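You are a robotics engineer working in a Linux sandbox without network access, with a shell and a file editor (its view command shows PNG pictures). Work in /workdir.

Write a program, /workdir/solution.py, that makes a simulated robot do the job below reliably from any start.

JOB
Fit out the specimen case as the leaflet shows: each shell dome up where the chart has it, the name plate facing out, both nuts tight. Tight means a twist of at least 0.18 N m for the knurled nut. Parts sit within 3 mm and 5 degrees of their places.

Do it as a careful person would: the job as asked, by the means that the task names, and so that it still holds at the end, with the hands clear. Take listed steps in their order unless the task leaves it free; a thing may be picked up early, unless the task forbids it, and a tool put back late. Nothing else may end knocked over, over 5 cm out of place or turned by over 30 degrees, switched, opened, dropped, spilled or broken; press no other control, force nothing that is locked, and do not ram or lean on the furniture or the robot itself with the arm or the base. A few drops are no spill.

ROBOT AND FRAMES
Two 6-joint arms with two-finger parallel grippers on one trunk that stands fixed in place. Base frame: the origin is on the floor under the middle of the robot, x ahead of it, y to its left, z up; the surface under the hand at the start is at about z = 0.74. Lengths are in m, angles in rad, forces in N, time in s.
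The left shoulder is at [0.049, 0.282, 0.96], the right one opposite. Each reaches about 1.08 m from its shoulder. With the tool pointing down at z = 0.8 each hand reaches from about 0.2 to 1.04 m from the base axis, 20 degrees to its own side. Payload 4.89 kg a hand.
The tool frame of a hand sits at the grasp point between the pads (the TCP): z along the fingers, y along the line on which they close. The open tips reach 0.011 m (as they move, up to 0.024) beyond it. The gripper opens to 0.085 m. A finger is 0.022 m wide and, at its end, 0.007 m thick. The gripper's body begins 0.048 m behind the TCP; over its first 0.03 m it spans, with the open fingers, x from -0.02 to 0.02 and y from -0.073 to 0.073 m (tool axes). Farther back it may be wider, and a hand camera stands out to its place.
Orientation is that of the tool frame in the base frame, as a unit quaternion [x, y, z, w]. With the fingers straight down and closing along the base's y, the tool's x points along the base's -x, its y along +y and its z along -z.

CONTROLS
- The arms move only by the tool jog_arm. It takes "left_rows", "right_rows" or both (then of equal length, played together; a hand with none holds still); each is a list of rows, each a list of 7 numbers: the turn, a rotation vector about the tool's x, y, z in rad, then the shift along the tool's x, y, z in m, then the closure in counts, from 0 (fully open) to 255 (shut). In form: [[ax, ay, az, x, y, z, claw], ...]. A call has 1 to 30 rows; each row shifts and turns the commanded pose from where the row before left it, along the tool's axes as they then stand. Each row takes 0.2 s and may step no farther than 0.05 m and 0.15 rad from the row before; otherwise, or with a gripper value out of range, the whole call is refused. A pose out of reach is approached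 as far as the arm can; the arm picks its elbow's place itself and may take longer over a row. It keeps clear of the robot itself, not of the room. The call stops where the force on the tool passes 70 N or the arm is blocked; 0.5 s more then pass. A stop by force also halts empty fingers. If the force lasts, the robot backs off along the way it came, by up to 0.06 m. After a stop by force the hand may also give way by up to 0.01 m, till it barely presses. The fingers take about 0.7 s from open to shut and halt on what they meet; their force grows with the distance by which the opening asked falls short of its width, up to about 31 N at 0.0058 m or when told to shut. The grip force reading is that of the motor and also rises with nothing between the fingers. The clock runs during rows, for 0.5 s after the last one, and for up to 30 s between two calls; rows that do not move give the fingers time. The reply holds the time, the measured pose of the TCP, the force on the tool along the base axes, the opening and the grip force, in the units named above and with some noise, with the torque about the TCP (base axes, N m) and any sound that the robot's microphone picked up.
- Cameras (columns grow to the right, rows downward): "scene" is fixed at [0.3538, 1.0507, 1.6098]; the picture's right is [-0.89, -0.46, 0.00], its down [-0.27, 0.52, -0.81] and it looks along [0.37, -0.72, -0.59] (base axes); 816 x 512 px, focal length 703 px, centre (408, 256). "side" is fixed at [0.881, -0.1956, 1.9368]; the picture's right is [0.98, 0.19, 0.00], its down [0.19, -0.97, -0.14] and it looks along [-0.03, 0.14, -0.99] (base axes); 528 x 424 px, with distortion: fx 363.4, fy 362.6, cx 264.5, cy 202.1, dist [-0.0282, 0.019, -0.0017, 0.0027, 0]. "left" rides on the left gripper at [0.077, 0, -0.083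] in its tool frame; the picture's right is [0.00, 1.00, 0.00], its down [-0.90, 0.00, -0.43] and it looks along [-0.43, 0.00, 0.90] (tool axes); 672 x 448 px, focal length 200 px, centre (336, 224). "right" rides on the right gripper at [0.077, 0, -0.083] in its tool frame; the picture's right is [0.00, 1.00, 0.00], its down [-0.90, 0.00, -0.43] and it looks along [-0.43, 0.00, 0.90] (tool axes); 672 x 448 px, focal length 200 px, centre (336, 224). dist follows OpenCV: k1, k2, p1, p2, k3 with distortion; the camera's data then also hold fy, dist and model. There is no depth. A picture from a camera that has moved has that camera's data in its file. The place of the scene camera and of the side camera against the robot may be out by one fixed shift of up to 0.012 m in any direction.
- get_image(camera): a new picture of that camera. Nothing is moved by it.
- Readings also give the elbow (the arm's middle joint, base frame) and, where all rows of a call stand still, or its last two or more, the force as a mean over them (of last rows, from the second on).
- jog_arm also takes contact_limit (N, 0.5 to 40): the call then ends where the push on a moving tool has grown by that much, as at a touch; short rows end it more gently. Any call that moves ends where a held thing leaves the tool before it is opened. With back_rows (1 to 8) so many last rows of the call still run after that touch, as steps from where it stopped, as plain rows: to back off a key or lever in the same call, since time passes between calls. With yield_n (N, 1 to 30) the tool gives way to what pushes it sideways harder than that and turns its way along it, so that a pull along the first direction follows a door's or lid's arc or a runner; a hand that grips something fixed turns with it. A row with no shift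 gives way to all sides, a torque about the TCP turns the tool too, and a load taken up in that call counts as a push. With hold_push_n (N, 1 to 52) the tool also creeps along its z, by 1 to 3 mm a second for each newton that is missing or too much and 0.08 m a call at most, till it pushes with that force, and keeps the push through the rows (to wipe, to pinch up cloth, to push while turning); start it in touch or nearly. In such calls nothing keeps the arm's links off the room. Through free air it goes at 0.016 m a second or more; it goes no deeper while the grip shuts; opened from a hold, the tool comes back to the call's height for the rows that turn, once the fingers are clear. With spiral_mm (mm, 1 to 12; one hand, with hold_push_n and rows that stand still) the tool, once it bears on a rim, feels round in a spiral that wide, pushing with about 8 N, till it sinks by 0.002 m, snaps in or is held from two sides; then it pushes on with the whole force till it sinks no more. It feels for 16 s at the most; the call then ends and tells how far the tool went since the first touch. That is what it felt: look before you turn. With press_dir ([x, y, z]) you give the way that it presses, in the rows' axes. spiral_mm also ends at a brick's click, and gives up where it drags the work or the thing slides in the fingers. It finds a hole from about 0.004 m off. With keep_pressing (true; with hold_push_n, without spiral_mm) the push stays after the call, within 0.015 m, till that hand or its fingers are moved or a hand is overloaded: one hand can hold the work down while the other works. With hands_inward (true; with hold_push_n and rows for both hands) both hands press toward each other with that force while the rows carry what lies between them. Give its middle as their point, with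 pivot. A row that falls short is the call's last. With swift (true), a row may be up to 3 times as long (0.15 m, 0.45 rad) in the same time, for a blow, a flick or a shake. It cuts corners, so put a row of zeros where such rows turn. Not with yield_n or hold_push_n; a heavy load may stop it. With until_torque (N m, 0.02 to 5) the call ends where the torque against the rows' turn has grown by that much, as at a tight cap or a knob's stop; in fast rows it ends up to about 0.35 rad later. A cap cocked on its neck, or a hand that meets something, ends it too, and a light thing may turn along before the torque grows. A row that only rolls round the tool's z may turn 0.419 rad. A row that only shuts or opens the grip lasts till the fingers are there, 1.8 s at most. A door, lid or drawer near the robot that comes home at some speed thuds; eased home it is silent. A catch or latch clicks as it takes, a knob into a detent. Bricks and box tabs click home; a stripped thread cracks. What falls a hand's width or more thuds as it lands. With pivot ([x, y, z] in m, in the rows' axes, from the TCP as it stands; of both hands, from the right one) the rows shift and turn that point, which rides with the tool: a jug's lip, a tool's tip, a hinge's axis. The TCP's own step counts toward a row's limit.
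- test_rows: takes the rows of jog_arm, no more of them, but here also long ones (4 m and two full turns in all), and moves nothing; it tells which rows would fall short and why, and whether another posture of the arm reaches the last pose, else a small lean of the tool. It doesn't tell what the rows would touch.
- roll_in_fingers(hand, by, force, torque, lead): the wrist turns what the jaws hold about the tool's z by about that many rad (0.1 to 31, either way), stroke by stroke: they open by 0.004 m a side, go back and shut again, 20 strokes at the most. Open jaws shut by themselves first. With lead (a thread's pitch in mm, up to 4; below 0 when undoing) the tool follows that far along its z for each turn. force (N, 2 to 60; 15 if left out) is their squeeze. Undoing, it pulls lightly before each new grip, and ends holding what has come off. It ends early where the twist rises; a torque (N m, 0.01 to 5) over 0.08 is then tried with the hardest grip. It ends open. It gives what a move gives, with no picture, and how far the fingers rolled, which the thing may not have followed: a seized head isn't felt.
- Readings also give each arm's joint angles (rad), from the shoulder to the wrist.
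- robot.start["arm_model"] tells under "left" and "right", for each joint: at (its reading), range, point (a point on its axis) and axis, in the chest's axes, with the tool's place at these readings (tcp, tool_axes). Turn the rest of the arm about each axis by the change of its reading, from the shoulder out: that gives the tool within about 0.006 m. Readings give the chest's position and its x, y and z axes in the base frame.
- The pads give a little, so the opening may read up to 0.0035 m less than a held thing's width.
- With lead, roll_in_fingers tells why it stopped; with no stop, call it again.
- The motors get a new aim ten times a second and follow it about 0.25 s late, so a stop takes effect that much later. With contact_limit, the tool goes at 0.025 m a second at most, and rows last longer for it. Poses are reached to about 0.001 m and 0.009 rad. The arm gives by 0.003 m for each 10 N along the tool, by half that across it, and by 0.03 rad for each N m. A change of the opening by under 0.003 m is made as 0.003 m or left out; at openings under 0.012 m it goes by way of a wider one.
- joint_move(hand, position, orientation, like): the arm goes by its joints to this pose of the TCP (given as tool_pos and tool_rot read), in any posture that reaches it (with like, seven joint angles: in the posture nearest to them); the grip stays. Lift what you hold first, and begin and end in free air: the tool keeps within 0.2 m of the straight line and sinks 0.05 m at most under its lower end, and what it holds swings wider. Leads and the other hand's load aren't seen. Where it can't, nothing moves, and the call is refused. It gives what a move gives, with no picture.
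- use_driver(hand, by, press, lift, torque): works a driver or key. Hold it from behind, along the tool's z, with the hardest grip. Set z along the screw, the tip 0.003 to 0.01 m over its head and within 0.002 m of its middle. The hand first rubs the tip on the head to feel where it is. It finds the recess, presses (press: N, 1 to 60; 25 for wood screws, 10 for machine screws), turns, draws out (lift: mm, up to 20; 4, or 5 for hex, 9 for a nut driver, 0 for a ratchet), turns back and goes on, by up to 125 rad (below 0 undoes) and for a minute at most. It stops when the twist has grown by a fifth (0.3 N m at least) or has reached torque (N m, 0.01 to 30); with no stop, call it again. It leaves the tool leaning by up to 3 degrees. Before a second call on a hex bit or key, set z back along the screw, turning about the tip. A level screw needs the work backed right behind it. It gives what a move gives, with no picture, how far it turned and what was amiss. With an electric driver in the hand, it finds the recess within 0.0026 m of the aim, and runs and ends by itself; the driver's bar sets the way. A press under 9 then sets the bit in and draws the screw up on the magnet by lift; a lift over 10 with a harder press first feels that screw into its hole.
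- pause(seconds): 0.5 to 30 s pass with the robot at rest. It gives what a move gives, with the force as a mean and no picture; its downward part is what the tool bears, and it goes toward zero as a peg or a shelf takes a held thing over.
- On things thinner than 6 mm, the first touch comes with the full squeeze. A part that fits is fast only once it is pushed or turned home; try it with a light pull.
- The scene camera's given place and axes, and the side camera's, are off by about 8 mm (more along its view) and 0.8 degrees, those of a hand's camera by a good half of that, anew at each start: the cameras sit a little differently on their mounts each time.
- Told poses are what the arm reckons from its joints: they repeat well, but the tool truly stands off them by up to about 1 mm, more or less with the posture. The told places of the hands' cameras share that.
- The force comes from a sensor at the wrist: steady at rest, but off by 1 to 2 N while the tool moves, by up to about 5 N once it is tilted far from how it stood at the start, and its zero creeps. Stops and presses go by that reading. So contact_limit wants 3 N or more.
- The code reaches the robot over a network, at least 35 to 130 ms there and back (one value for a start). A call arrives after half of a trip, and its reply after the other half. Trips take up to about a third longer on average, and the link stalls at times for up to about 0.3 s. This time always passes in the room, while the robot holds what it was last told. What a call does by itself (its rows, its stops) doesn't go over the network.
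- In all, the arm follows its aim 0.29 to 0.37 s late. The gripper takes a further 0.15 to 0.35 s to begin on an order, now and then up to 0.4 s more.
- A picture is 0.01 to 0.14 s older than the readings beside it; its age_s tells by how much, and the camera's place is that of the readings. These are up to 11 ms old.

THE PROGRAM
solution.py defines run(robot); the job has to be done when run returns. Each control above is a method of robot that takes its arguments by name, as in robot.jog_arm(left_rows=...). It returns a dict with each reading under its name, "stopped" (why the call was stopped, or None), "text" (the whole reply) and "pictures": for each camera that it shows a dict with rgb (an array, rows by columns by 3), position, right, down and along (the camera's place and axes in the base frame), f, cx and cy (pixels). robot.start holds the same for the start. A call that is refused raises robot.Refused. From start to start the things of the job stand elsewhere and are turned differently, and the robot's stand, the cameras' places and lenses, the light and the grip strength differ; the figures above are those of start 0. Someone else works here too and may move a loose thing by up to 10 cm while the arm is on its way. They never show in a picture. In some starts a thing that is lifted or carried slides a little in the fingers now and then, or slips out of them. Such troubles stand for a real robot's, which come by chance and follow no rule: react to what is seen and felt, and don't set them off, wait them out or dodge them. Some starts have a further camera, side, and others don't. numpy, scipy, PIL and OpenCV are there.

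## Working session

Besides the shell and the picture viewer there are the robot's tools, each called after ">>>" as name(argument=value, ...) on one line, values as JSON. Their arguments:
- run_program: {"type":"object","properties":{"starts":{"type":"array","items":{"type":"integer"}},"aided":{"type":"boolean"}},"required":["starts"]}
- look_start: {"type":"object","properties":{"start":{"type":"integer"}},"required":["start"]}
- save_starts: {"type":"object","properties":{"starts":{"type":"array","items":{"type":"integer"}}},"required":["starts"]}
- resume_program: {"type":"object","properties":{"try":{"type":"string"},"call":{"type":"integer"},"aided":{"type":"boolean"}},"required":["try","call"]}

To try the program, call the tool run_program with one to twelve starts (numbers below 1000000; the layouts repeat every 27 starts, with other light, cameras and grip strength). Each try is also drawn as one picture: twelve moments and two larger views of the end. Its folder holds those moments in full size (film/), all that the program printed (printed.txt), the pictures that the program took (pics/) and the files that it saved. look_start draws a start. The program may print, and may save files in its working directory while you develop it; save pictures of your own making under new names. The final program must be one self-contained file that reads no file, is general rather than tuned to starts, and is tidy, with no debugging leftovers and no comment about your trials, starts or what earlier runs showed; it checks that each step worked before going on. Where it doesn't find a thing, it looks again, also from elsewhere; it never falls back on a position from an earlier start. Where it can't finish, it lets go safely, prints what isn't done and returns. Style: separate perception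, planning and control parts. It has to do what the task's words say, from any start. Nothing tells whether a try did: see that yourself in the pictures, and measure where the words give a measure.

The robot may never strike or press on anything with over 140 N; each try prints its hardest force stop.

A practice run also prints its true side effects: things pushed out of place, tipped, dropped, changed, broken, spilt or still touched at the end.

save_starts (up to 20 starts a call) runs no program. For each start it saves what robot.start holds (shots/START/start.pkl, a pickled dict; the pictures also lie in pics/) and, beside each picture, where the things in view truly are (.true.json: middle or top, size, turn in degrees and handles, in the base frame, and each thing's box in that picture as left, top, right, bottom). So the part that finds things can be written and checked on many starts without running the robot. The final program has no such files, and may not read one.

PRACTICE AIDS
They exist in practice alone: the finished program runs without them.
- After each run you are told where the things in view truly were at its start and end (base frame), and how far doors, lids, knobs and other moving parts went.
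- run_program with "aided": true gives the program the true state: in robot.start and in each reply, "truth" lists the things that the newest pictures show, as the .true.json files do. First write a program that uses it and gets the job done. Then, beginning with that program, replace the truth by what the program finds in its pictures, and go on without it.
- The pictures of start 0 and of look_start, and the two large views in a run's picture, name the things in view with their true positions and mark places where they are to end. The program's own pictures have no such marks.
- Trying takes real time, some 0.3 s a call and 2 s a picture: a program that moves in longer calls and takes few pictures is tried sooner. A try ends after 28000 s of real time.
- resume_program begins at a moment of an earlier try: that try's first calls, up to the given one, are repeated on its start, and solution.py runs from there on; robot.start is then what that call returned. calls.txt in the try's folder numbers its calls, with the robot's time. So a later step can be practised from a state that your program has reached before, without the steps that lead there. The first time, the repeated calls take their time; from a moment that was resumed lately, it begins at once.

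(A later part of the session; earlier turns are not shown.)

View /workdir/runs/049_start302/film.png

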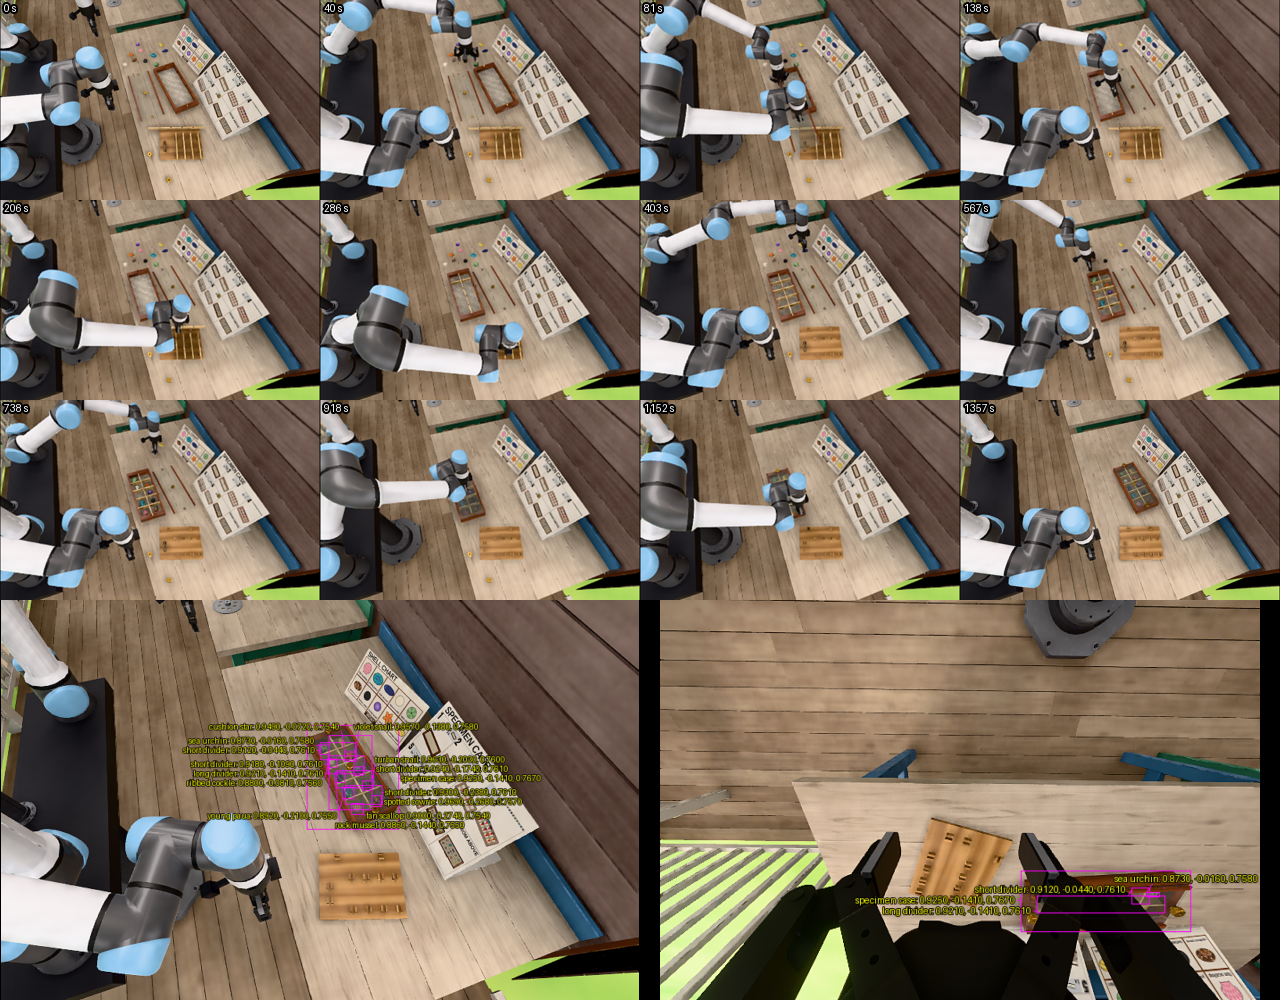

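```bash
cd /workdir; grep -n "def \|^class " solution.py | sed -n 1,260p | grep -i "plate\|class" ; for s in 302 303 308; do ls runs/049_start$s/pics/*.png | sed 's/.*\///' | sort -n | tail -28 | tr '\n' ' '; echo; done
```

```text
94:class Shape:
204:class Piece:
295:class Camera:
302:class View:
359:class Grid:
405:class Pattern:
491:class Body:
948:class Face:
1250:class Pinch:
1409:def plate_by_corner(x, y, z, lean):
1480:class Trouble(Exception):
1484:class Hand:
1632:class Job:
1986:    def insert_plate(self, hand):
2018:    def fit_plate(self):
410_left.png 416_left.png 418_left.png 425_left.png 433_left.png 439_left.png 442_right.png 451_right.png 466_right.png 468_right.png 470_right.png 473_right.png 475_right.png 477_right.png 479_right.png 481_right.png 483_right.png 485_right.png 487_right.png 494_right.png 496_right.png 498_right.png 507_right.png 514_right.png 531_right.png 539_right.png 553_right.png 562_right.png 
396_right.png 404_right.png 411_right.png 414_left.png 427_right.png 434_right.png 440_right.png 442_right.png 450_right.png 465_right.png 467_right.png 469_right.png 472_right.png 474_right.png 476_right.png 478_right.png 480_right.png 482_right.png 484_right.png 486_right.png 493_right.png 495_right.png 504_right.png 511_right.png 528_right.png 536_right.png 550_right.png 559_right.png 
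392_right.png 395_left.png 402_left.png 410_left.png 416_left.png 419_right.png 427_right.png 442_right.png 444_right.png 446_right.png 448_right.png 450_right.png 453_right.png 455_right.png 457_right.png 459_right.png 461_right.png 463_right.png 470_right.png 472_right.png 474_right.png 476_right.png 485_right.png 492_right.png 510_right.png 516_right.png 536_right.png 546_right.png 
```

```bash
cd /workdir/dev; cat > tailpics.py <<'E'
import cv2,glob,numpy as np,sys
r=f'../runs/{sys.argv[1]}'
fs=sorted(glob.glob(r+'/pics/*.png'),key=lambda f:int(f.split('/')[-1].split('_')[0]))[-int(sys.argv[2]):]
ims=[]
for f in fs:
    im=cv2.resize(cv2.imread(f),(336,224),interpolation=cv2.INTER_AREA)
    cv2.putText(im,f.split('/')[-1][:-4],(4,16),0,.5,(0,255,255),1);ims.append(im)
while len(ims)%5: ims.append(ims[0]*0)
cv2.imwrite('/workdir/v/b.png',np.vstack([np.hstack(ims[i:i+5]) for i in range(0,len(ims),5)]))
E
python3 tailpics.py 049_start302 30
```

```text
(no output)
```

View /workdir/v/b.png

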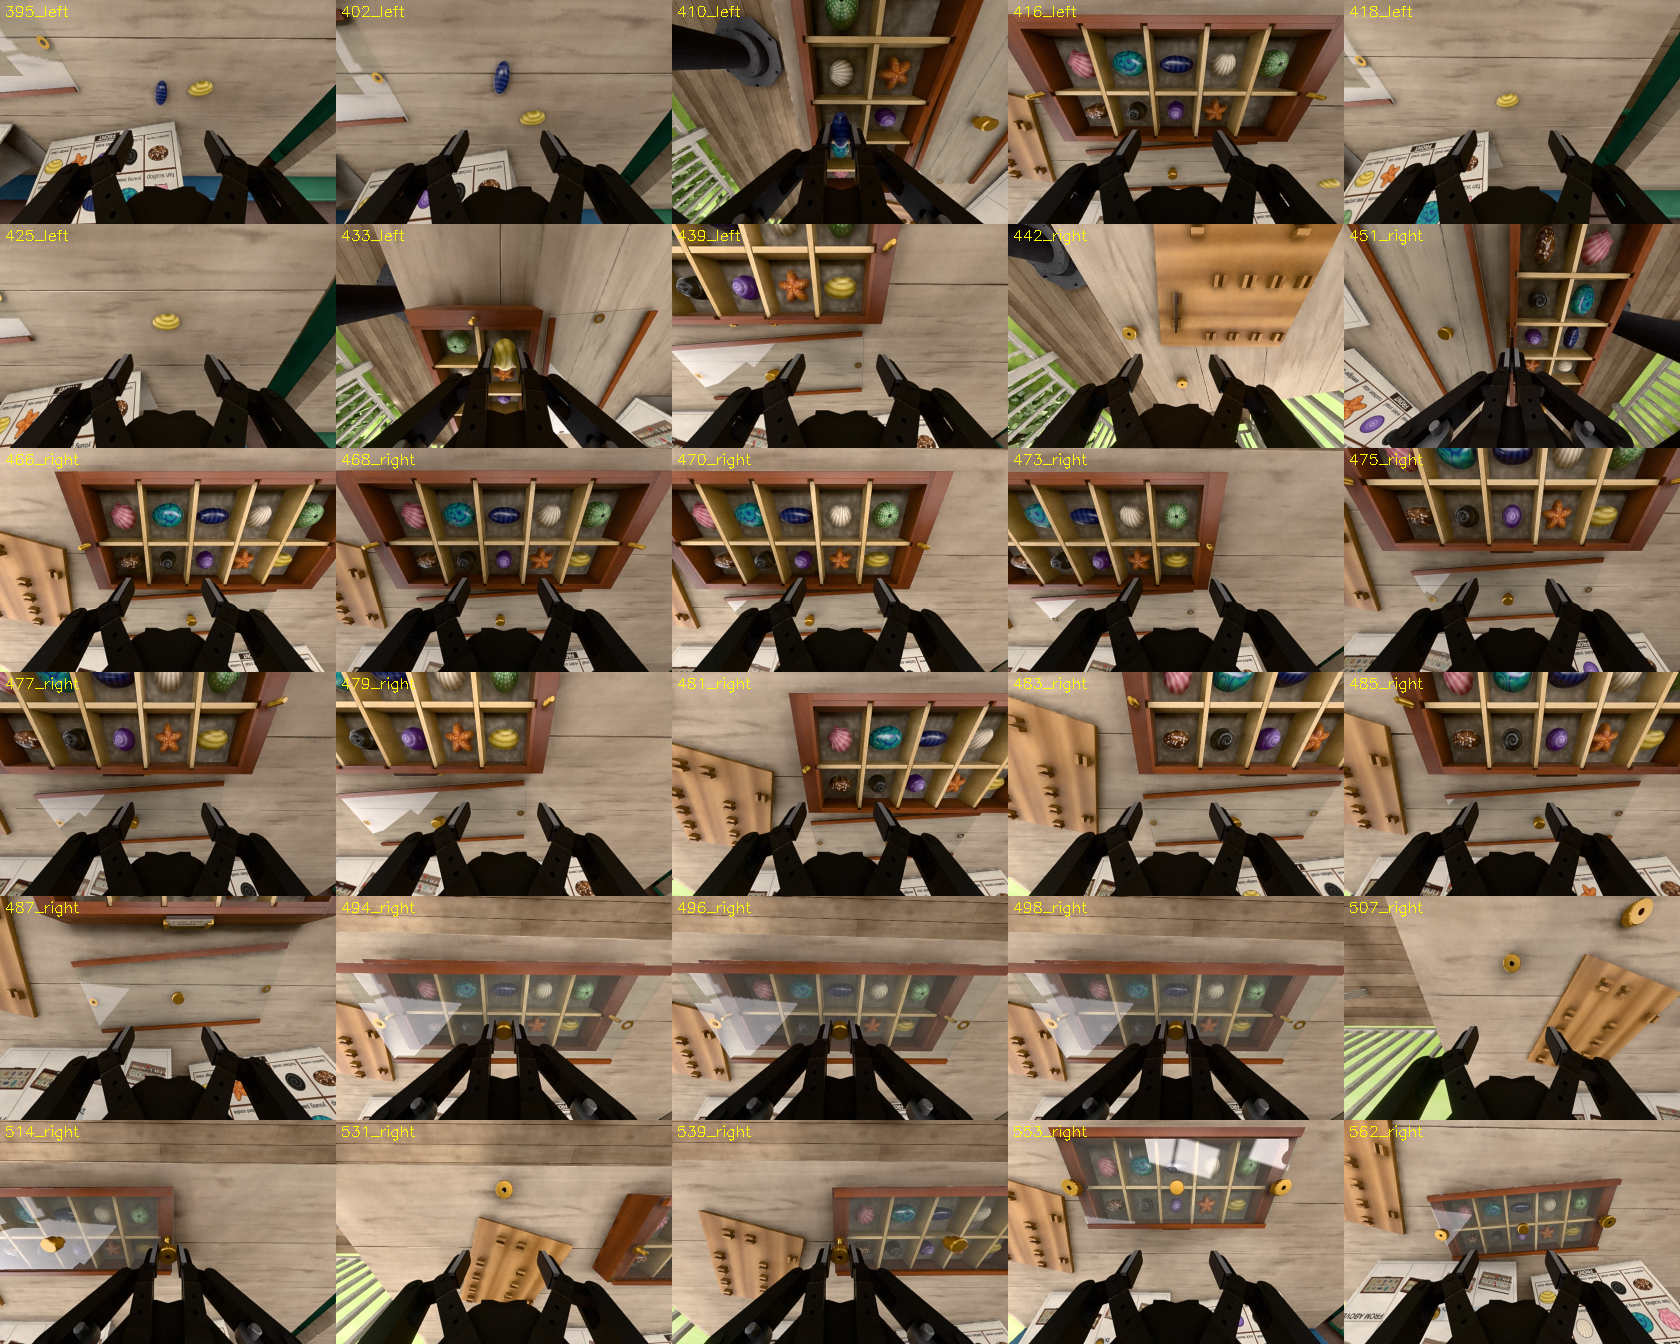

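```bash
cd /workdir; python3 -c "
import cv2,numpy as np
ims=[]
for s,n in ((302,487),(303,486),(308,463)):
    im=cv2.imread(f'runs/049_start{s}/pics/{n}_right.png')[0:110,200:500][::-1,::-1]
    im=np.ascontiguousarray(cv2.resize(im,None,fx=3.5,fy=3.5,interpolation=cv2.INTER_CUBIC));cv2.putText(im,str(s),(4,24),0,.8,(0,255,255),2);ims.append(im)
cv2.imwrite('v/c.png',np.vstack(ims))"
```

```text
(no output)
```

View /workdir/v/c.png

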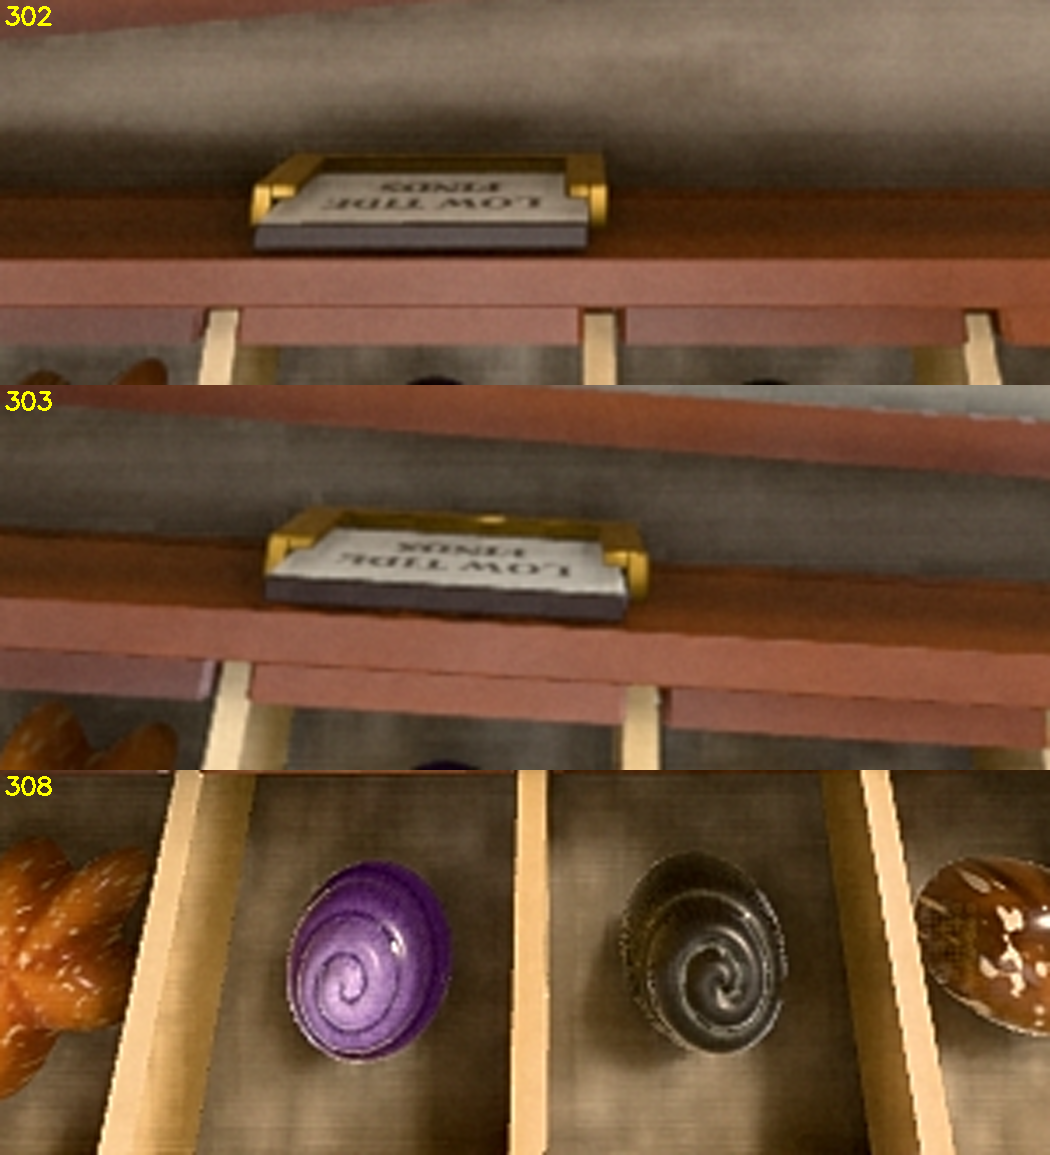

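```bash
cd /workdir/dev; python3 tailpics.py 049_start308 20
```

```text
(no output)
```

View /workdir/v/b.png

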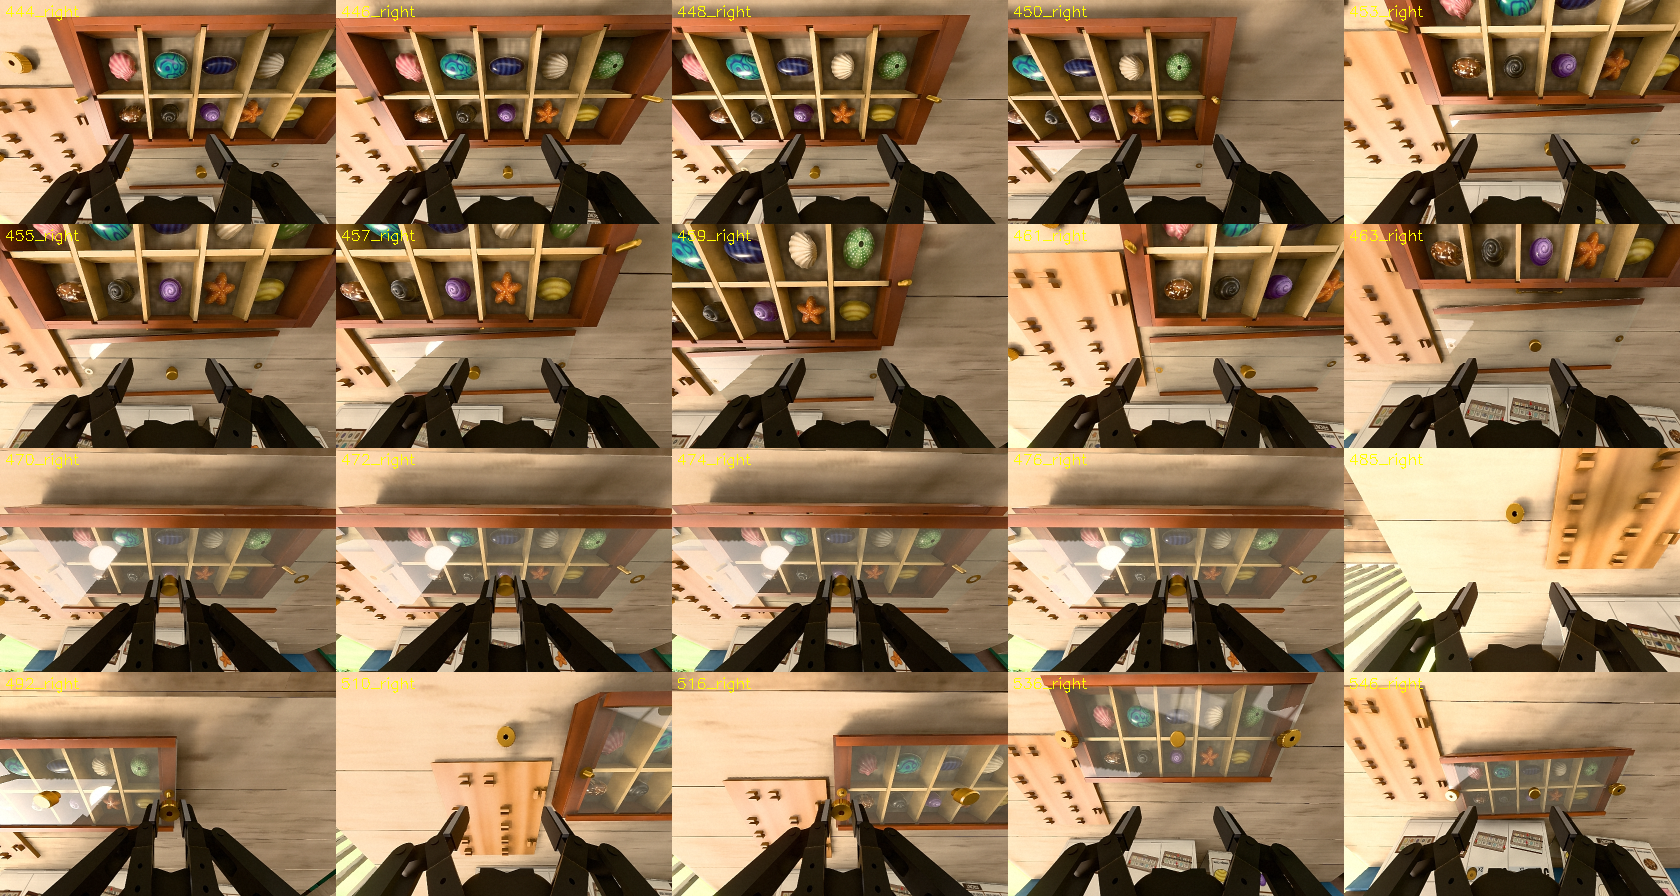

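>>> run_program(starts=[307,309,310,311,312,313,314,315,316,317,318,319])

```text
start 307: the program ran to its end; ended at 1307 s after 477 calls; force stops 0; side effects: none; picture: runs/050_start307/film.png
truly, at the start (base frame, m): specimen case middle [0.901, 0.05, 0.767], turned -90.0 degrees; long divider middle [0.815, -0.195, 0.761], turned 0.0 degrees; short divider middle [0.935, -0.3, 0.761], turned -90.0 degrees; short divider middle [0.893, -0.3, 0.761], turned -90.0 degrees; short divider middle [0.851, -0.3, 0.761], turned -90.0 degrees; short divider middle [0.809, -0.3, 0.761], turned -90.0 degrees; name plate middle [0.745, -0.3, 0.762], turned -90.0 degrees; fan scallop middle [0.666, 0.511, 0.746], turned 67.0 degrees; young paua middle [0.809, 0.386, 0.747], turned -137.0 degrees; rock mussel middle [0.746, 0.518, 0.747], turned 163.0 degrees; ribbed cockle middle [0.949, 0.276, 0.748], turned -41.0 degrees; sea urchin middle [0.881, 0.531, 0.75], turned -122.0 degrees; spotted cowrie middle [0.893, 0.414, 0.75], turned 123.0 degrees; turban snail middle [0.641, 0.399, 0.752], turned 19.0 degrees; violet snail middle [0.735, 0.322, 0.75], turned 31.0 degrees; cushion star middle [0.813, 0.313, 0.746], turned -77.0 degrees
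truly, at the end (base frame, m): specimen case middle [0.901, 0.05, 0.767], turned -90.0 degrees; long divider middle [0.905, 0.05, 0.761], turned 90.0 degrees; short divider middle [0.905, -0.047, 0.761], turned 0.0 degrees; short divider middle [0.905, 0.018, 0.761], turned 0.0 degrees; short divider middle [0.905, 0.083, 0.761], turned 0.0 degrees; short divider middle [0.904, 0.148, 0.761], turned 0.0 degrees; name plate middle [0.823, 0.049, 0.762], turned -89.0 degrees; fan scallop middle [0.94, 0.18, 0.754], turned 18.0 degrees; young paua middle [0.94, 0.116, 0.755], turned -91.0 degrees; rock mussel middle [0.94, 0.05, 0.755], turned 91.0 degrees; ribbed cockle middle [0.941, -0.015, 0.756], turned -36.0 degrees; sea urchin middle [0.942, -0.08, 0.758], turned -171.0 degrees; spotted cowrie middle [0.868, 0.179, 0.757], turned 89.0 degrees; turban snail middle [0.87, 0.116, 0.76], turned -29.0 degrees; violet snail middle [0.871, 0.05, 0.758], turned -18.0 degrees; cushion star middle [0.871, -0.018, 0.754], turned -77.0 degrees
The case is fitted out.

start 309: the program ran to its end; ended at 1412 s after 520 calls; force stops 0; side effects: none; picture: runs/050_start309/film.png
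truly, at the start (base frame, m): specimen case middle [0.931, -0.067, 0.767], turned -86.0 degrees; long divider middle [0.822, -0.289, 0.761], turned 0.0 degrees; short divider middle [0.941, -0.395, 0.761], turned -90.0 degrees; short divider middle [0.899, -0.395, 0.761], turned -90.0 degrees; short divider middle [0.857, -0.394, 0.761], turned -90.0 degrees; short divider middle [0.815, -0.394, 0.761], turned -90.0 degrees; name plate middle [0.751, -0.394, 0.762], turned -90.0 degrees; fan scallop middle [0.807, 0.208, 0.746], turned -122.0 degrees; young paua middle [0.949, 0.39, 0.747], turned 9.0 degrees; rock mussel middle [0.707, 0.386, 0.747], turned 58.0 degrees; ribbed cockle middle [0.674, 0.202, 0.748], turned -15.0 degrees; sea urchin middle [0.83, 0.367, 0.75], turned -138.0 degrees; spotted cowrie middle [0.665, 0.316, 0.75], turned 104.0 degrees; turban snail middle [0.859, 0.497, 0.752], turned 67.0 degrees; violet snail middle [0.992, 0.328, 0.75], turned 34.0 degrees; cushion star middle [0.999, 0.236, 0.746], turned -130.0 degrees
truly, at the end (base frame, m): specimen case middle [0.93, -0.067, 0.767], turned -85.0 degrees; long divider middle [0.934, -0.066, 0.761], turned 95.0 degrees; short divider middle [0.942, -0.163, 0.761], turned 5.0 degrees; short divider middle [0.937, -0.098, 0.761], turned 5.0 degrees; short divider middle [0.931, -0.034, 0.761], turned 5.0 degrees; short divider middle [0.925, 0.031, 0.761], turned 5.0 degrees; name plate middle [0.852, -0.073, 0.762], turned -85.0 degrees; fan scallop middle [0.958, 0.067, 0.754], turned -68.0 degrees; young paua middle [0.963, 0.002, 0.755], turned 95.0 degrees; rock mussel middle [0.968, -0.062, 0.755], turned 95.0 degrees; ribbed cockle middle [0.976, -0.127, 0.756], turned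 39.0 degrees; sea urchin middle [0.98, -0.192, 0.758], turned -84.0 degrees; spotted cowrie middle [0.888, 0.06, 0.757], turned 95.0 degrees; turban snail middle [0.893, -0.004, 0.76], turned 121.0 degrees; violet snail middle [0.899, -0.069, 0.758], turned 81.0 degrees; cushion star middle [0.905, -0.135, 0.754], turned -72.0 degrees
placing the wedge clam: the left hand missed its grip
name plate: the right hand was stopped in row 9 (right hand): the held thing left the tool; the commanded pose is now the measured one
The case is fitted out.

start 310: the program ran to its end; ended at 1314 s after 493 calls; force stops 0; side effects: none; picture: runs/050_start310/film.png
truly, at the start (base frame, m): specimen case middle [0.93, -0.078, 0.767], turned -86.0 degrees; long divider middle [0.831, -0.358, 0.761], turned 16.0 degrees; short divider middle [0.976, -0.426, 0.761], turned -74.0 degrees; short divider middle [0.935, -0.437, 0.761], turned -74.0 degrees; short divider middle [0.895, -0.449, 0.761], turned -74.0 degrees; short divider middle [0.854, -0.46, 0.761], turned -74.0 degrees; name plate middle [0.793, -0.478, 0.762], turned -74.0 degrees; fan scallop middle [0.832, 0.284, 0.746], turned 76.0 degrees; young paua middle [0.704, 0.291, 0.747], turned -165.0 degrees; rock mussel middle [0.802, 0.206, 0.747], turned -40.0 degrees; ribbed cockle middle [0.922, 0.179, 0.748], turned -106.0 degrees; sea urchin middle [0.882, 0.353, 0.75], turned 166.0 degrees; spotted cowrie middle [0.795, 0.371, 0.75], turned -114.0 degrees; turban snail middle [0.787, 0.436, 0.752], turned 36.0 degrees; violet snail middle [1.013, 0.232, 0.75], turned -3.0 degrees; cushion star middle [0.663, 0.141, 0.746], turned 52.0 degrees
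truly, at the end (base frame, m): specimen case middle [0.926, -0.079, 0.767], turned -73.0 degrees; long divider middle [0.929, -0.077, 0.761], turned 107.0 degrees; short divider middle [0.957, -0.171, 0.761], turned 17.0 degrees; short divider middle [0.939, -0.109, 0.761], turned 17.0 degrees; short divider middle [0.919, -0.047, 0.761], turned 17.0 degrees; short divider middle [0.901, 0.016, 0.761], turned 17.0 degrees; name plate middle [0.851, -0.102, 0.762], turned -73.0 degrees; fan scallop middle [0.925, 0.057, 0.754], turned 142.0 degrees; young paua middle [0.944, -0.006, 0.755], turned -73.0 degrees; rock mussel middle [0.963, -0.068, 0.755], turned -72.0 degrees; ribbed cockle middle [0.983, -0.129, 0.756], turned -40.0 degrees; sea urchin middle [1.001, -0.191, 0.758], turned -128.0 degrees; spotted cowrie middle [0.857, 0.036, 0.757], turned -74.0 degrees; turban snail middle [0.877, -0.026, 0.76], turned 43.0 degrees; violet snail middle [0.896, -0.089, 0.758], turned 73.0 degrees; cushion star middle [0.913, -0.149, 0.754], turned 120.0 degrees
The case is fitted out.

start 311: the program ran to its end; ended at 1342 s after 503 calls; force stops 0; side effects: none; picture: runs/050_start311/film.png
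truly, at the start (base frame, m): specimen case middle [0.929, -0.063, 0.767], turned -91.0 degrees; long divider middle [0.85, -0.332, 0.761], turned -9.0 degrees; short divider middle [0.953, -0.454, 0.761], turned -99.0 degrees; short divider middle [0.912, -0.448, 0.761], turned -99.0 degrees; short divider middle [0.87, -0.441, 0.761], turned -99.0 degrees; short divider middle [0.829, -0.435, 0.761], turned -99.0 degrees; name plate middle [0.765, -0.426, 0.762], turned -99.0 degrees; fan scallop middle [0.993, 0.184, 0.746], turned -82.0 degrees; young paua middle [0.735, 0.24, 0.747], turned -175.0 degrees; rock mussel middle [0.753, 0.304, 0.747], turned -23.0 degrees; ribbed cockle middle [0.965, 0.355, 0.748], turned 55.0 degrees; sea urchin middle [0.781, 0.365, 0.75], turned -123.0 degrees; spotted cowrie middle [0.935, 0.256, 0.75], turned -53.0 degrees; turban snail middle [0.691, 0.154, 0.752], turned -160.0 degrees; violet snail middle [0.668, 0.305, 0.75], turned 167.0 degrees; cushion star middle [0.879, 0.458, 0.746], turned 58.0 degrees
truly, at the end (base frame, m): specimen case middle [0.928, -0.063, 0.767], turned -91.0 degrees; long divider middle [0.932, -0.064, 0.761], turned 89.0 degrees; short divider middle [0.93, -0.161, 0.761], turned -1.0 degrees; short divider middle [0.931, -0.096, 0.761], turned -1.0 degrees; short divider middle [0.933, -0.031, 0.761], turned -1.0 degrees; short divider middle [0.934, 0.034, 0.761], turned -1.0 degrees; name plate middle [0.85, -0.061, 0.762], turned -91.0 degrees; fan scallop middle [0.971, 0.066, 0.754], turned -27.0 degrees; young paua middle [0.969, 0.001, 0.755], turned -91.0 degrees; rock mussel middle [0.966, -0.065, 0.755], turned -90.0 degrees; ribbed cockle middle [0.965, -0.129, 0.756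], turned 103.0 degrees; sea urchin middle [0.964, -0.194, 0.758], turned -76.0 degrees; spotted cowrie middle [0.899, 0.066, 0.757], turned -91.0 degrees; turban snail middle [0.898, 0.002, 0.76], turned -112.0 degrees; violet snail middle [0.896, -0.063, 0.758], turned -145.0 degrees; cushion star middle [0.894, -0.126, 0.754], turned 101.0 degrees
The case is fitted out.

start 312: the program ran to its end; ended at 1418 s after 543 calls; force stops 0; side effects: none; picture: runs/050_start312/film.png
truly, at the start (base frame, m): specimen case middle [0.909, -0.149, 0.767], turned -90.0 degrees; long divider middle [0.839, -0.454, 0.761], turned 16.0 degrees; short divider middle [0.983, -0.521, 0.761], turned -74.0 degrees; short divider middle [0.943, -0.533, 0.761], turned -74.0 degrees; short divider middle [0.903, -0.545, 0.761], turned -74.0 degrees; short divider middle [0.863, -0.557, 0.761], turned -74.0 degrees; name plate middle [0.801, -0.575, 0.762], turned -74.0 degrees; fan scallop middle [0.896, 0.257, 0.746], turned -79.0 degrees; young paua middle [0.748, 0.218, 0.747], turned 76.0 degrees; rock mussel middle [0.965, 0.264, 0.747], turned 97.0 degrees; ribbed cockle middle [0.815, 0.38, 0.748], turned 56.0 degrees; sea urchin middle [0.954, 0.143, 0.75], turned -148.0 degrees; spotted cowrie middle [0.956, 0.363, 0.75], turned 40.0 degrees; turban snail middle [1.027, 0.368, 0.752], turned -102.0 degrees; violet snail middle [0.855, 0.083, 0.75], turned 20.0 degrees; cushion star middle [0.672, 0.117, 0.746], turned -122.0 degrees
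truly, at the end (base frame, m): specimen case middle [0.908, -0.149, 0.767], turned -90.0 degrees; long divider middle [0.912, -0.149, 0.761], turned 90.0 degrees; short divider middle [0.912, -0.247, 0.761], turned 0.0 degrees; short divider middle [0.912, -0.182, 0.761], turned 0.0 degrees; short divider middle [0.911, -0.117, 0.761], turned 0.0 degrees; short divider middle [0.911, -0.052, 0.761], turned 0.0 degrees; name plate middle [0.83, -0.15, 0.762], turned -90.0 degrees; fan scallop middle [0.946, -0.02, 0.754], turned -128.0 degrees; young paua middle [0.947, -0.085, 0.755], turned 92.0 degrees; rock mussel middle [0.947, -0.149, 0.755], turned 89.0 degrees; ribbed cockle middle [0.949, -0.214, 0.756], turned 8.0 degrees; sea urchin middle [0.948, -0.28, 0.758], turned 162.0 degrees; spotted cowrie middle [0.876, -0.02, 0.757], turned 91.0 degrees; turban snail middle [0.877, -0.085, 0.76], turned -159.0 degrees; violet snail middle [0.877, -0.15, 0.758], turned -26.0 degrees; cushion star middle [0.877, -0.216, 0.754], turned -77.0 degrees
placing the wedge clam: the right hand was stopped in row 8 (right hand): the held thing left the tool; the commanded pose is now the measured one
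The case is fitted out.

start 313: the program ran to its end; ended at 1343 s after 481 calls; force stops 0; side effects: none; picture: runs/050_start313/film.png
truly, at the start (base frame, m): specimen case middle [0.927, -0.065, 0.767], turned -95.0 degrees; long divider middle [0.82, -0.337, 0.761], turned 2.0 degrees; short divider middle [0.944, -0.437, 0.761], turned -88.0 degrees; short divider middle [0.902, -0.439, 0.761], turned -88.0 degrees; short divider middle [0.86, -0.44, 0.761], turned -88.0 degrees; short divider middle [0.818, -0.442, 0.761], turned -88.0 degrees; name plate middle [0.754, -0.444, 0.762], turned -88.0 degrees; fan scallop middle [0.701, 0.142, 0.746], turned -103.0 degrees; young paua middle [0.862, 0.237, 0.747], turned -32.0 degrees; rock mussel middle [0.703, 0.263, 0.747], turned 54.0 degrees; ribbed cockle middle [0.657, 0.201, 0.748], turned 177.0 degrees; sea urchin middle [0.672, 0.334, 0.75], turned 19.0 degrees; spotted cowrie middle [0.64, 0.273, 0.75], turned 110.0 degrees; turban snail middle [0.619, 0.124, 0.752], turned -162.0 degrees; violet snail middle [0.801, 0.377, 0.75], turned 56.0 degrees; cushion star middle [0.786, 0.258, 0.746], turned -81.0 degrees
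truly, at the end (base frame, m): specimen case middle [0.926, -0.064, 0.767], turned -95.0 degrees; long divider middle [0.93, -0.065, 0.761], turned 85.0 degrees; short divider middle [0.92, -0.162, 0.761], turned -5.0 degrees; short divider middle [0.927, -0.097, 0.761], turned -5.0 degrees; short divider middle [0.933, -0.033, 0.761], turned -5.0 degrees; short divider middle [0.939, 0.032, 0.761], turned -5.0 degrees; name plate middle [0.848, -0.058, 0.762], turned -95.0 degrees; fan scallop middle [0.977, 0.062, 0.754], turned -59.0 degrees; young paua middle [0.971, -0.003, 0.755], turned -94.0 degrees; rock mussel middle [0.965, -0.068, 0.755], turned 84.0 degrees; ribbed cockle middle [0.959, -0.133, 0.756], turned -139.0 degrees; sea urchin middle [0.953, -0.199, 0.758], turned 64.0 degrees; spotted cowrie middle [0.906, 0.068, 0.757], turned 85.0 degrees; turban snail middle [0.9, 0.003, 0.76], turned 144.0 degrees; violet snail middle [0.894, -0.061, 0.758], turned 2.0 degrees; cushion star middle [0.89, -0.128, 0.754], turned -47.0 degrees
first nut: the right hand missed its grip
The case is fitted out.

start 314: the program ran to its end; ended at 1442 s after 513 calls; force stops 0; side effects: none; picture: runs/050_start314/film.png
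truly, at the start (base frame, m): specimen case middle [0.932, -0.119, 0.767], turned -90.0 degrees; long divider middle [0.83, -0.361, 0.761], turned -9.0 degrees; short divider middle [0.932, -0.484, 0.761], turned -99.0 degrees; short divider middle [0.89, -0.477, 0.761], turned -99.0 degrees; short divider middle [0.849, -0.47, 0.761], turned -99.0 degrees; short divider middle [0.807, -0.463, 0.761], turned -99.0 degrees; name plate middle [0.744, -0.453, 0.762], turned -99.0 degrees; fan scallop middle [0.68, 0.153, 0.746], turned -100.0 degrees; young paua middle [0.788, 0.146, 0.747], turned 135.0 degrees; rock mussel middle [0.861, 0.29, 0.747], turned -57.0 degrees; ribbed cockle middle [0.815, 0.374, 0.748], turned -87.0 degrees; sea urchin middle [0.959, 0.426, 0.75], turned -27.0 degrees; spotted cowrie middle [0.981, 0.314, 0.75], turned -80.0 degrees; turban snail middle [0.761, 0.211, 0.752], turned -100.0 degrees; violet snail middle [0.667, 0.253, 0.75], turned -25.0 degrees; cushion star middle [0.933, 0.192, 0.746], turned 103.0 degrees
truly, at the end (base frame, m): specimen case middle [0.932, -0.117, 0.767], turned -89.0 degrees; long divider middle [0.935, -0.117, 0.761], turned 91.0 degrees; short divider middle [0.938, -0.214, 0.761], turned 2.0 degrees; short divider middle [0.936, -0.149, 0.761], turned 1.0 degrees; short divider middle [0.935, -0.084, 0.761], turned 1.0 degrees; short divider middle [0.933, -0.019, 0.761], turned 1.0 degrees; name plate middle [0.854, -0.119, 0.762], turned -89.0 degrees; fan scallop middle [0.968, 0.015, 0.754], turned -50.0 degrees; young paua middle [0.969, -0.052, 0.755], turned 91.0 degrees; rock mussel middle [0.971, -0.117, 0.755], turned -88.0 degrees; ribbed cockle middle [0.974, -0.18, 0.756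], turned -37.0 degrees; sea urchin middle [0.975, -0.246, 0.758], turned 24.0 degrees; spotted cowrie middle [0.897, 0.012, 0.757], turned -88.0 degrees; turban snail middle [0.899, -0.053, 0.76], turned -118.0 degrees; violet snail middle [0.9, -0.118, 0.758], turned 26.0 degrees; cushion star middle [0.9, -0.183, 0.754], turned 141.0 degrees
placing the rock mussel: the left hand missed its grip
The case is fitted out.

start 315: the program ran to its end; ended at 1308 s after 487 calls; force stops 0; side effects: none; picture: runs/050_start315/film.png
truly, at the start (base frame, m): specimen case middle [0.914, -0.042, 0.767], turned -84.0 degrees; long divider middle [0.831, -0.283, 0.761], turned -8.0 degrees; short divider middle [0.937, -0.403, 0.761], turned -98.0 degrees; short divider middle [0.895, -0.397, 0.761], turned -98.0 degrees; short divider middle [0.853, -0.392, 0.761], turned -98.0 degrees; short divider middle [0.812, -0.386, 0.761], turned -98.0 degrees; name plate middle [0.748, -0.378, 0.762], turned -98.0 degrees; fan scallop middle [0.766, 0.354, 0.746], turned -164.0 degrees; young paua middle [0.951, 0.43, 0.747], turned 112.0 degrees; rock mussel middle [0.771, 0.27, 0.747], turned 81.0 degrees; ribbed cockle middle [0.87, 0.23, 0.748], turned 81.0 degrees; sea urchin middle [0.653, 0.208, 0.75], turned 150.0 degrees; spotted cowrie middle [0.742, 0.182, 0.75], turned 12.0 degrees; turban snail middle [0.646, 0.451, 0.752], turned 130.0 degrees; violet snail middle [0.872, 0.358, 0.75], turned -79.0 degrees; cushion star middle [0.978, 0.24, 0.746], turned -99.0 degrees
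truly, at the end (base frame, m): specimen case middle [0.912, -0.043, 0.767], turned -84.0 degrees; long divider middle [0.916, -0.043, 0.761], turned 96.0 degrees; short divider middle [0.926, -0.14, 0.761], turned 6.0 degrees; short divider middle [0.919, -0.075, 0.761], turned 6.0 degrees; short divider middle [0.912, -0.01, 0.761], turned 6.0 degrees; short divider middle [0.906, 0.055, 0.761], turned 6.0 degrees; name plate middle [0.835, -0.05, 0.762], turned -84.0 degrees; fan scallop middle [0.937, 0.09, 0.754], turned 151.0 degrees; young paua middle [0.944, 0.026, 0.755], turned 93.0 degrees; rock mussel middle [0.951, -0.04, 0.755], turned 95.0 degrees; ribbed cockle middle [0.958, -0.104, 0.756], turned 37.0 degrees; sea urchin middle [0.965, -0.169, 0.758], turned 106.0 degrees; spotted cowrie middle [0.868, 0.083, 0.757], turned 95.0 degrees; turban snail middle [0.874, 0.018, 0.76], turned 86.0 degrees; violet snail middle [0.881, -0.046, 0.758], turned -122.0 degrees; cushion star middle [0.888, -0.112, 0.754], turned -36.0 degrees
placing the rock mussel: the left hand missed its grip
The case is fitted out.

start 316: the program ran to its end; ended at 710 s after 284 calls; force stops 0; side effects: none; picture: runs/050_start316/film.png
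truly, at the start (base frame, m): specimen case middle [0.936, -0.078, 0.767], turned -89.0 degrees; long divider middle [0.808, -0.339, 0.761], turned -10.0 degrees; short divider middle [0.909, -0.462, 0.761], turned -100.0 degrees; short divider middle [0.868, -0.455, 0.761], turned -100.0 degrees; short divider middle [0.826, -0.448, 0.761], turned -100.0 degrees; short divider middle [0.785, -0.441, 0.761], turned -100.0 degrees; name plate middle [0.722, -0.43, 0.762], turned -100.0 degrees; fan scallop middle [0.834, 0.335, 0.746], turned 107.0 degrees; young paua middle [0.831, 0.183, 0.747], turned -56.0 degrees; rock mussel middle [0.671, 0.214, 0.747], turned 148.0 degrees; ribbed cockle middle [0.969, 0.267, 0.748], turned -96.0 degrees; sea urchin middle [0.922, 0.171, 0.75], turned -70.0 degrees; spotted cowrie middle [0.683, 0.14, 0.75], turned -89.0 degrees; turban snail middle [0.657, 0.282, 0.752], turned -120.0 degrees; violet snail middle [0.736, 0.208, 0.75], turned 160.0 degrees; cushion star middle [0.833, 0.27, 0.746], turned 23.0 degrees
truly, at the end (base frame, m): specimen case middle [0.743, -0.103, 0.767], turned -92.0 degrees; long divider middle [0.746, -0.103, 0.761], turned 88.0 degrees; short divider middle [0.939, -0.46, 0.761], turned -100.0 degrees; short divider middle [0.898, -0.453, 0.761], turned -100.0 degrees; short divider middle [0.856, -0.445, 0.761], turned -100.0 degrees; short divider middle [0.779, -0.406, 0.75], turned -84.0 degrees; name plate middle [0.749, -0.426, 0.762], turned -100.0 degrees; fan scallop middle [0.834, 0.335, 0.746], turned 107.0 degrees; young paua middle [0.831, 0.183, 0.747], turned -56.0 degrees; rock mussel middle [0.671, 0.214, 0.747], turned 148.0 degrees; ribbed cockle middle [0.969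, 0.267, 0.748], turned -96.0 degrees; sea urchin middle [0.922, 0.171, 0.75], turned -70.0 degrees; spotted cowrie middle [0.683, 0.14, 0.75], turned -89.0 degrees; turban snail middle [0.657, 0.282, 0.752], turned -120.0 degrees; violet snail middle [0.736, 0.208, 0.75], turned 160.0 degrees; cushion star middle [0.833, 0.27, 0.746], turned 23.0 degrees
short divider 1: the right hand was stopped in row 8 (right hand): the held thing left the tool; the commanded pose is now the measured one
short divider 1: the fingers met a part from above
short divider 1: the right hand missed its grip
short divider 1: the fingers found no room beside a fallen part
short divider 1: the fingers found no room beside a fallen part
short divider 1: the fingers found no room beside a fallen part
short divider 1: the fingers found no room beside a fallen part
short divider 1: the fingers found no room beside a fallen part
short divider 1: the fingers found no room beside a fallen part
short divider 1: the fingers found no room beside a fallen part
Not done: short divider 1. Not begun: short divider 2, short divider 3, short divider 4, the shells, the name plate, checking the shells, the lid, bringing the studs within reach, the nuts, putting the case back.

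start 317: the program ran to its end; ended at 1559 s after 620 calls; force stops 0; side effects: none; picture: runs/050_start317/film.png
truly, at the start (base frame, m): specimen case middle [0.914, -0.041, 0.767], turned -86.0 degrees; long divider middle [0.832, -0.27, 0.761], turned -2.0 degrees; short divider middle [0.949, -0.379, 0.761], turned -92.0 degrees; short divider middle [0.907, -0.377, 0.761], turned -92.0 degrees; short divider middle [0.865, -0.376, 0.761], turned -92.0 degrees; short divider middle [0.823, -0.375, 0.761], turned -92.0 degrees; name plate middle [0.759, -0.373, 0.762], turned -92.0 degrees; fan scallop middle [0.942, 0.215, 0.746], turned -131.0 degrees; young paua middle [0.769, 0.256, 0.747], turned 2.0 degrees; rock mussel middle [1.071, 0.461, 0.747], turned 57.0 degrees; ribbed cockle middle [0.7, 0.315, 0.748], turned -10.0 degrees; sea urchin middle [0.684, 0.42, 0.75], turned 178.0 degrees; spotted cowrie middle [0.781, 0.18, 0.75], turned -85.0 degrees; turban snail middle [0.713, 0.201, 0.752], turned -3.0 degrees; violet snail middle [0.658, 0.253, 0.75], turned 58.0 degrees; cushion star middle [0.639, 0.353, 0.746], turned 20.0 degrees
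truly, at the end (base frame, m): specimen case middle [0.913, -0.041, 0.767], turned -85.0 degrees; long divider middle [0.916, -0.041, 0.761], turned 95.0 degrees; short divider middle [0.924, -0.139, 0.761], turned 5.0 degrees; short divider middle [0.919, -0.073, 0.761], turned 5.0 degrees; short divider middle [0.914, -0.008, 0.761], turned 5.0 degrees; short divider middle [0.909, 0.056, 0.761], turned 5.0 degrees; name plate middle [0.835, -0.047, 0.762], turned -85.0 degrees; fan scallop middle [0.941, 0.09, 0.754], turned -178.0 degrees; young paua middle [0.947, 0.027, 0.755], turned -85.0 degrees; rock mussel middle [0.952, -0.038, 0.755], turned 96.0 degrees; ribbed cockle middle [0.957, -0.103, 0.756], turned -53.0 degrees; sea urchin middle [0.962, -0.167, 0.758], turned 133.0 degrees; spotted cowrie middle [0.87, 0.086, 0.757], turned -85.0 degrees; turban snail middle [0.874, 0.022, 0.76], turned -47.0 degrees; violet snail middle [0.88, -0.043, 0.758], turned 13.0 degrees; cushion star middle [0.885, -0.107, 0.754], turned 71.0 degrees
placing the wedge clam: the left hand was stopped in row 16 (left hand): the held thing left the tool; the commanded pose is now the measured one
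placing the wedge clam: the left hand was stopped in row 19 (left hand): the held thing left the tool; the commanded pose is now the measured one
placing the young paua: the left hand was stopped in row 27 (left hand): the held thing left the tool; the commanded pose is now the measured one
placing the young paua: the left hand was stopped in row 23 (left hand): the held thing left the tool; the commanded pose is now the measured one
placing the wedge clam: the right hand missed its grip
placing the wedge clam: the fingers met something beside the wedge clam
The case is fitted out.

start 318: the program ran to its end; ended at 1367 s after 482 calls; force stops 0; side effects: none; picture: runs/050_start318/film.png
truly, at the start (base frame, m): specimen case middle [0.911, -0.058, 0.767], turned -95.0 degrees; long divider middle [0.83, -0.341, 0.761], turned -3.0 degrees; short divider middle [0.945, -0.451, 0.761], turned -93.0 degrees; short divider middle [0.903, -0.449, 0.761], turned -93.0 degrees; short divider middle [0.861, -0.447, 0.761], turned -93.0 degrees; short divider middle [0.819, -0.445, 0.761], turned -93.0 degrees; name plate middle [0.755, -0.442, 0.762], turned -93.0 degrees; fan scallop middle [0.64, 0.356, 0.746], turned -120.0 degrees; young paua middle [0.936, 0.419, 0.747], turned 163.0 degrees; rock mussel middle [0.961, 0.186, 0.747], turned -59.0 degrees; ribbed cockle middle [0.984, 0.329, 0.748], turned -173.0 degrees; sea urchin middle [0.902, 0.188, 0.75], turned 89.0 degrees; spotted cowrie middle [0.705, 0.221, 0.75], turned 52.0 degrees; turban snail middle [0.849, 0.243, 0.752], turned -71.0 degrees; violet snail middle [0.884, 0.338, 0.75], turned -127.0 degrees; cushion star middle [0.737, 0.3, 0.746], turned 145.0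 degrees
truly, at the end (base frame, m): specimen case middle [0.911, -0.058, 0.767], turned -96.0 degrees; long divider middle [0.914, -0.058, 0.761], turned 84.0 degrees; short divider middle [0.904, -0.155, 0.761], turned -6.0 degrees; short divider middle [0.911, -0.09, 0.761], turned -6.0 degrees; short divider middle [0.918, -0.026, 0.761], turned -6.0 degrees; short divider middle [0.924, 0.039, 0.761], turned -6.0 degrees; name plate middle [0.833, -0.049, 0.762], turned -96.0 degrees; fan scallop middle [0.964, 0.067, 0.754], turned -169.0 degrees; young paua middle [0.958, 0.003, 0.755], turned 85.0 degrees; rock mussel middle [0.95, -0.062, 0.755], turned -96.0 degrees; ribbed cockle middle [0.943, -0.127, 0.756], turned 140.0 degrees; sea urchin middle [0.937, -0.193, 0.758], turned 34.0 degrees; spotted cowrie middle [0.893, 0.075, 0.757], turned 84.0 degrees; turban snail middle [0.886, 0.01, 0.76], turned -126.0 degrees; violet snail middle [0.879, -0.056, 0.758], turned 178.0 degrees; cushion star middle [0.871, -0.118, 0.754], turned 107.0 degrees
The case is fitted out.

start 319: the program ran to its end; ended at 3335 s after 615 calls; force stops 0; side effects: none; picture: runs/050_start319/film.png
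truly, at the start (base frame, m): specimen case middle [0.912, -0.004, 0.767], turned -95.0 degrees; long divider middle [0.838, -0.292, 0.761], turned -5.0 degrees; short divider middle [0.948, -0.408, 0.761], turned -95.0 degrees; short divider middle [0.907, -0.404, 0.761], turned -95.0 degrees; short divider middle [0.865, -0.4, 0.761], turned -95.0 degrees; short divider middle [0.823, -0.396, 0.761], turned -95.0 degrees; name plate middle [0.759, -0.391, 0.762], turned -95.0 degrees; fan scallop middle [0.944, 0.456, 0.746], turned -71.0 degrees; young paua middle [0.706, 0.182, 0.747], turned -22.0 degrees; rock mussel middle [0.693, 0.305, 0.747], turned -24.0 degrees; ribbed cockle middle [0.993, 0.264, 0.748], turned 180.0 degrees; sea urchin middle [0.787, 0.24, 0.75], turned 70.0 degrees; spotted cowrie middle [0.791, 0.323, 0.75], turned 16.0 degrees; turban snail middle [0.617, 0.255, 0.752], turned -2.0 degrees; violet snail middle [1.054, 0.274, 0.75], turned -147.0 degrees; cushion star middle [0.742, 0.477, 0.746], turned -84.0 degrees
truly, at the end (base frame, m): specimen case middle [0.703, -0.055, 0.767], turned -88.0 degrees; long divider middle [0.707, -0.054, 0.761], turned 92.0 degrees; short divider middle [0.71, -0.152, 0.761], turned 2.0 degrees; short divider middle [0.708, -0.087, 0.761], turned 2.0 degrees; short divider middle [0.705, -0.022, 0.761], turned 2.0 degrees; short divider middle [0.702, 0.043, 0.761], turned 2.0 degrees; name plate middle [0.625, -0.058, 0.762], turned -88.0 degrees; fan scallop middle [0.735, 0.078, 0.754], turned -117.0 degrees; young paua middle [0.739, 0.013, 0.755], turned -86.0 degrees; rock mussel middle [0.742, -0.051, 0.755], turned -87.0 degrees; ribbed cockle middle [0.745, -0.116, 0.756],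 turned 142.0 degrees; sea urchin middle [0.748, -0.181, 0.758], turned 25.0 degrees; spotted cowrie middle [0.666, 0.076, 0.757], turned 91.0 degrees; turban snail middle [0.667, 0.012, 0.76], turned -48.0 degrees; violet snail middle [0.67, -0.055, 0.758], turned 178.0 degrees; cushion star middle [0.676, -0.12, 0.754], turned -39.0 degrees
first nut: the right hand was stopped in row 28 (right hand): the held thing left the tool; the commanded pose is now the measured one
first nut: a nut didn't go onto its stud
first nut: a nut is not tight on the lid
first nut: a nut is not tight on the lid
first nut: a nut is not tight on the lid
first nut: a nut is not tight on the lid
first nut: a nut is not tight on the lid
first nut: a nut is not tight on the lid
first nut: a nut is not tight on the lid
first nut: a nut is not tight on the lid
Not done: first nut. Not begun: putting the case back.
```

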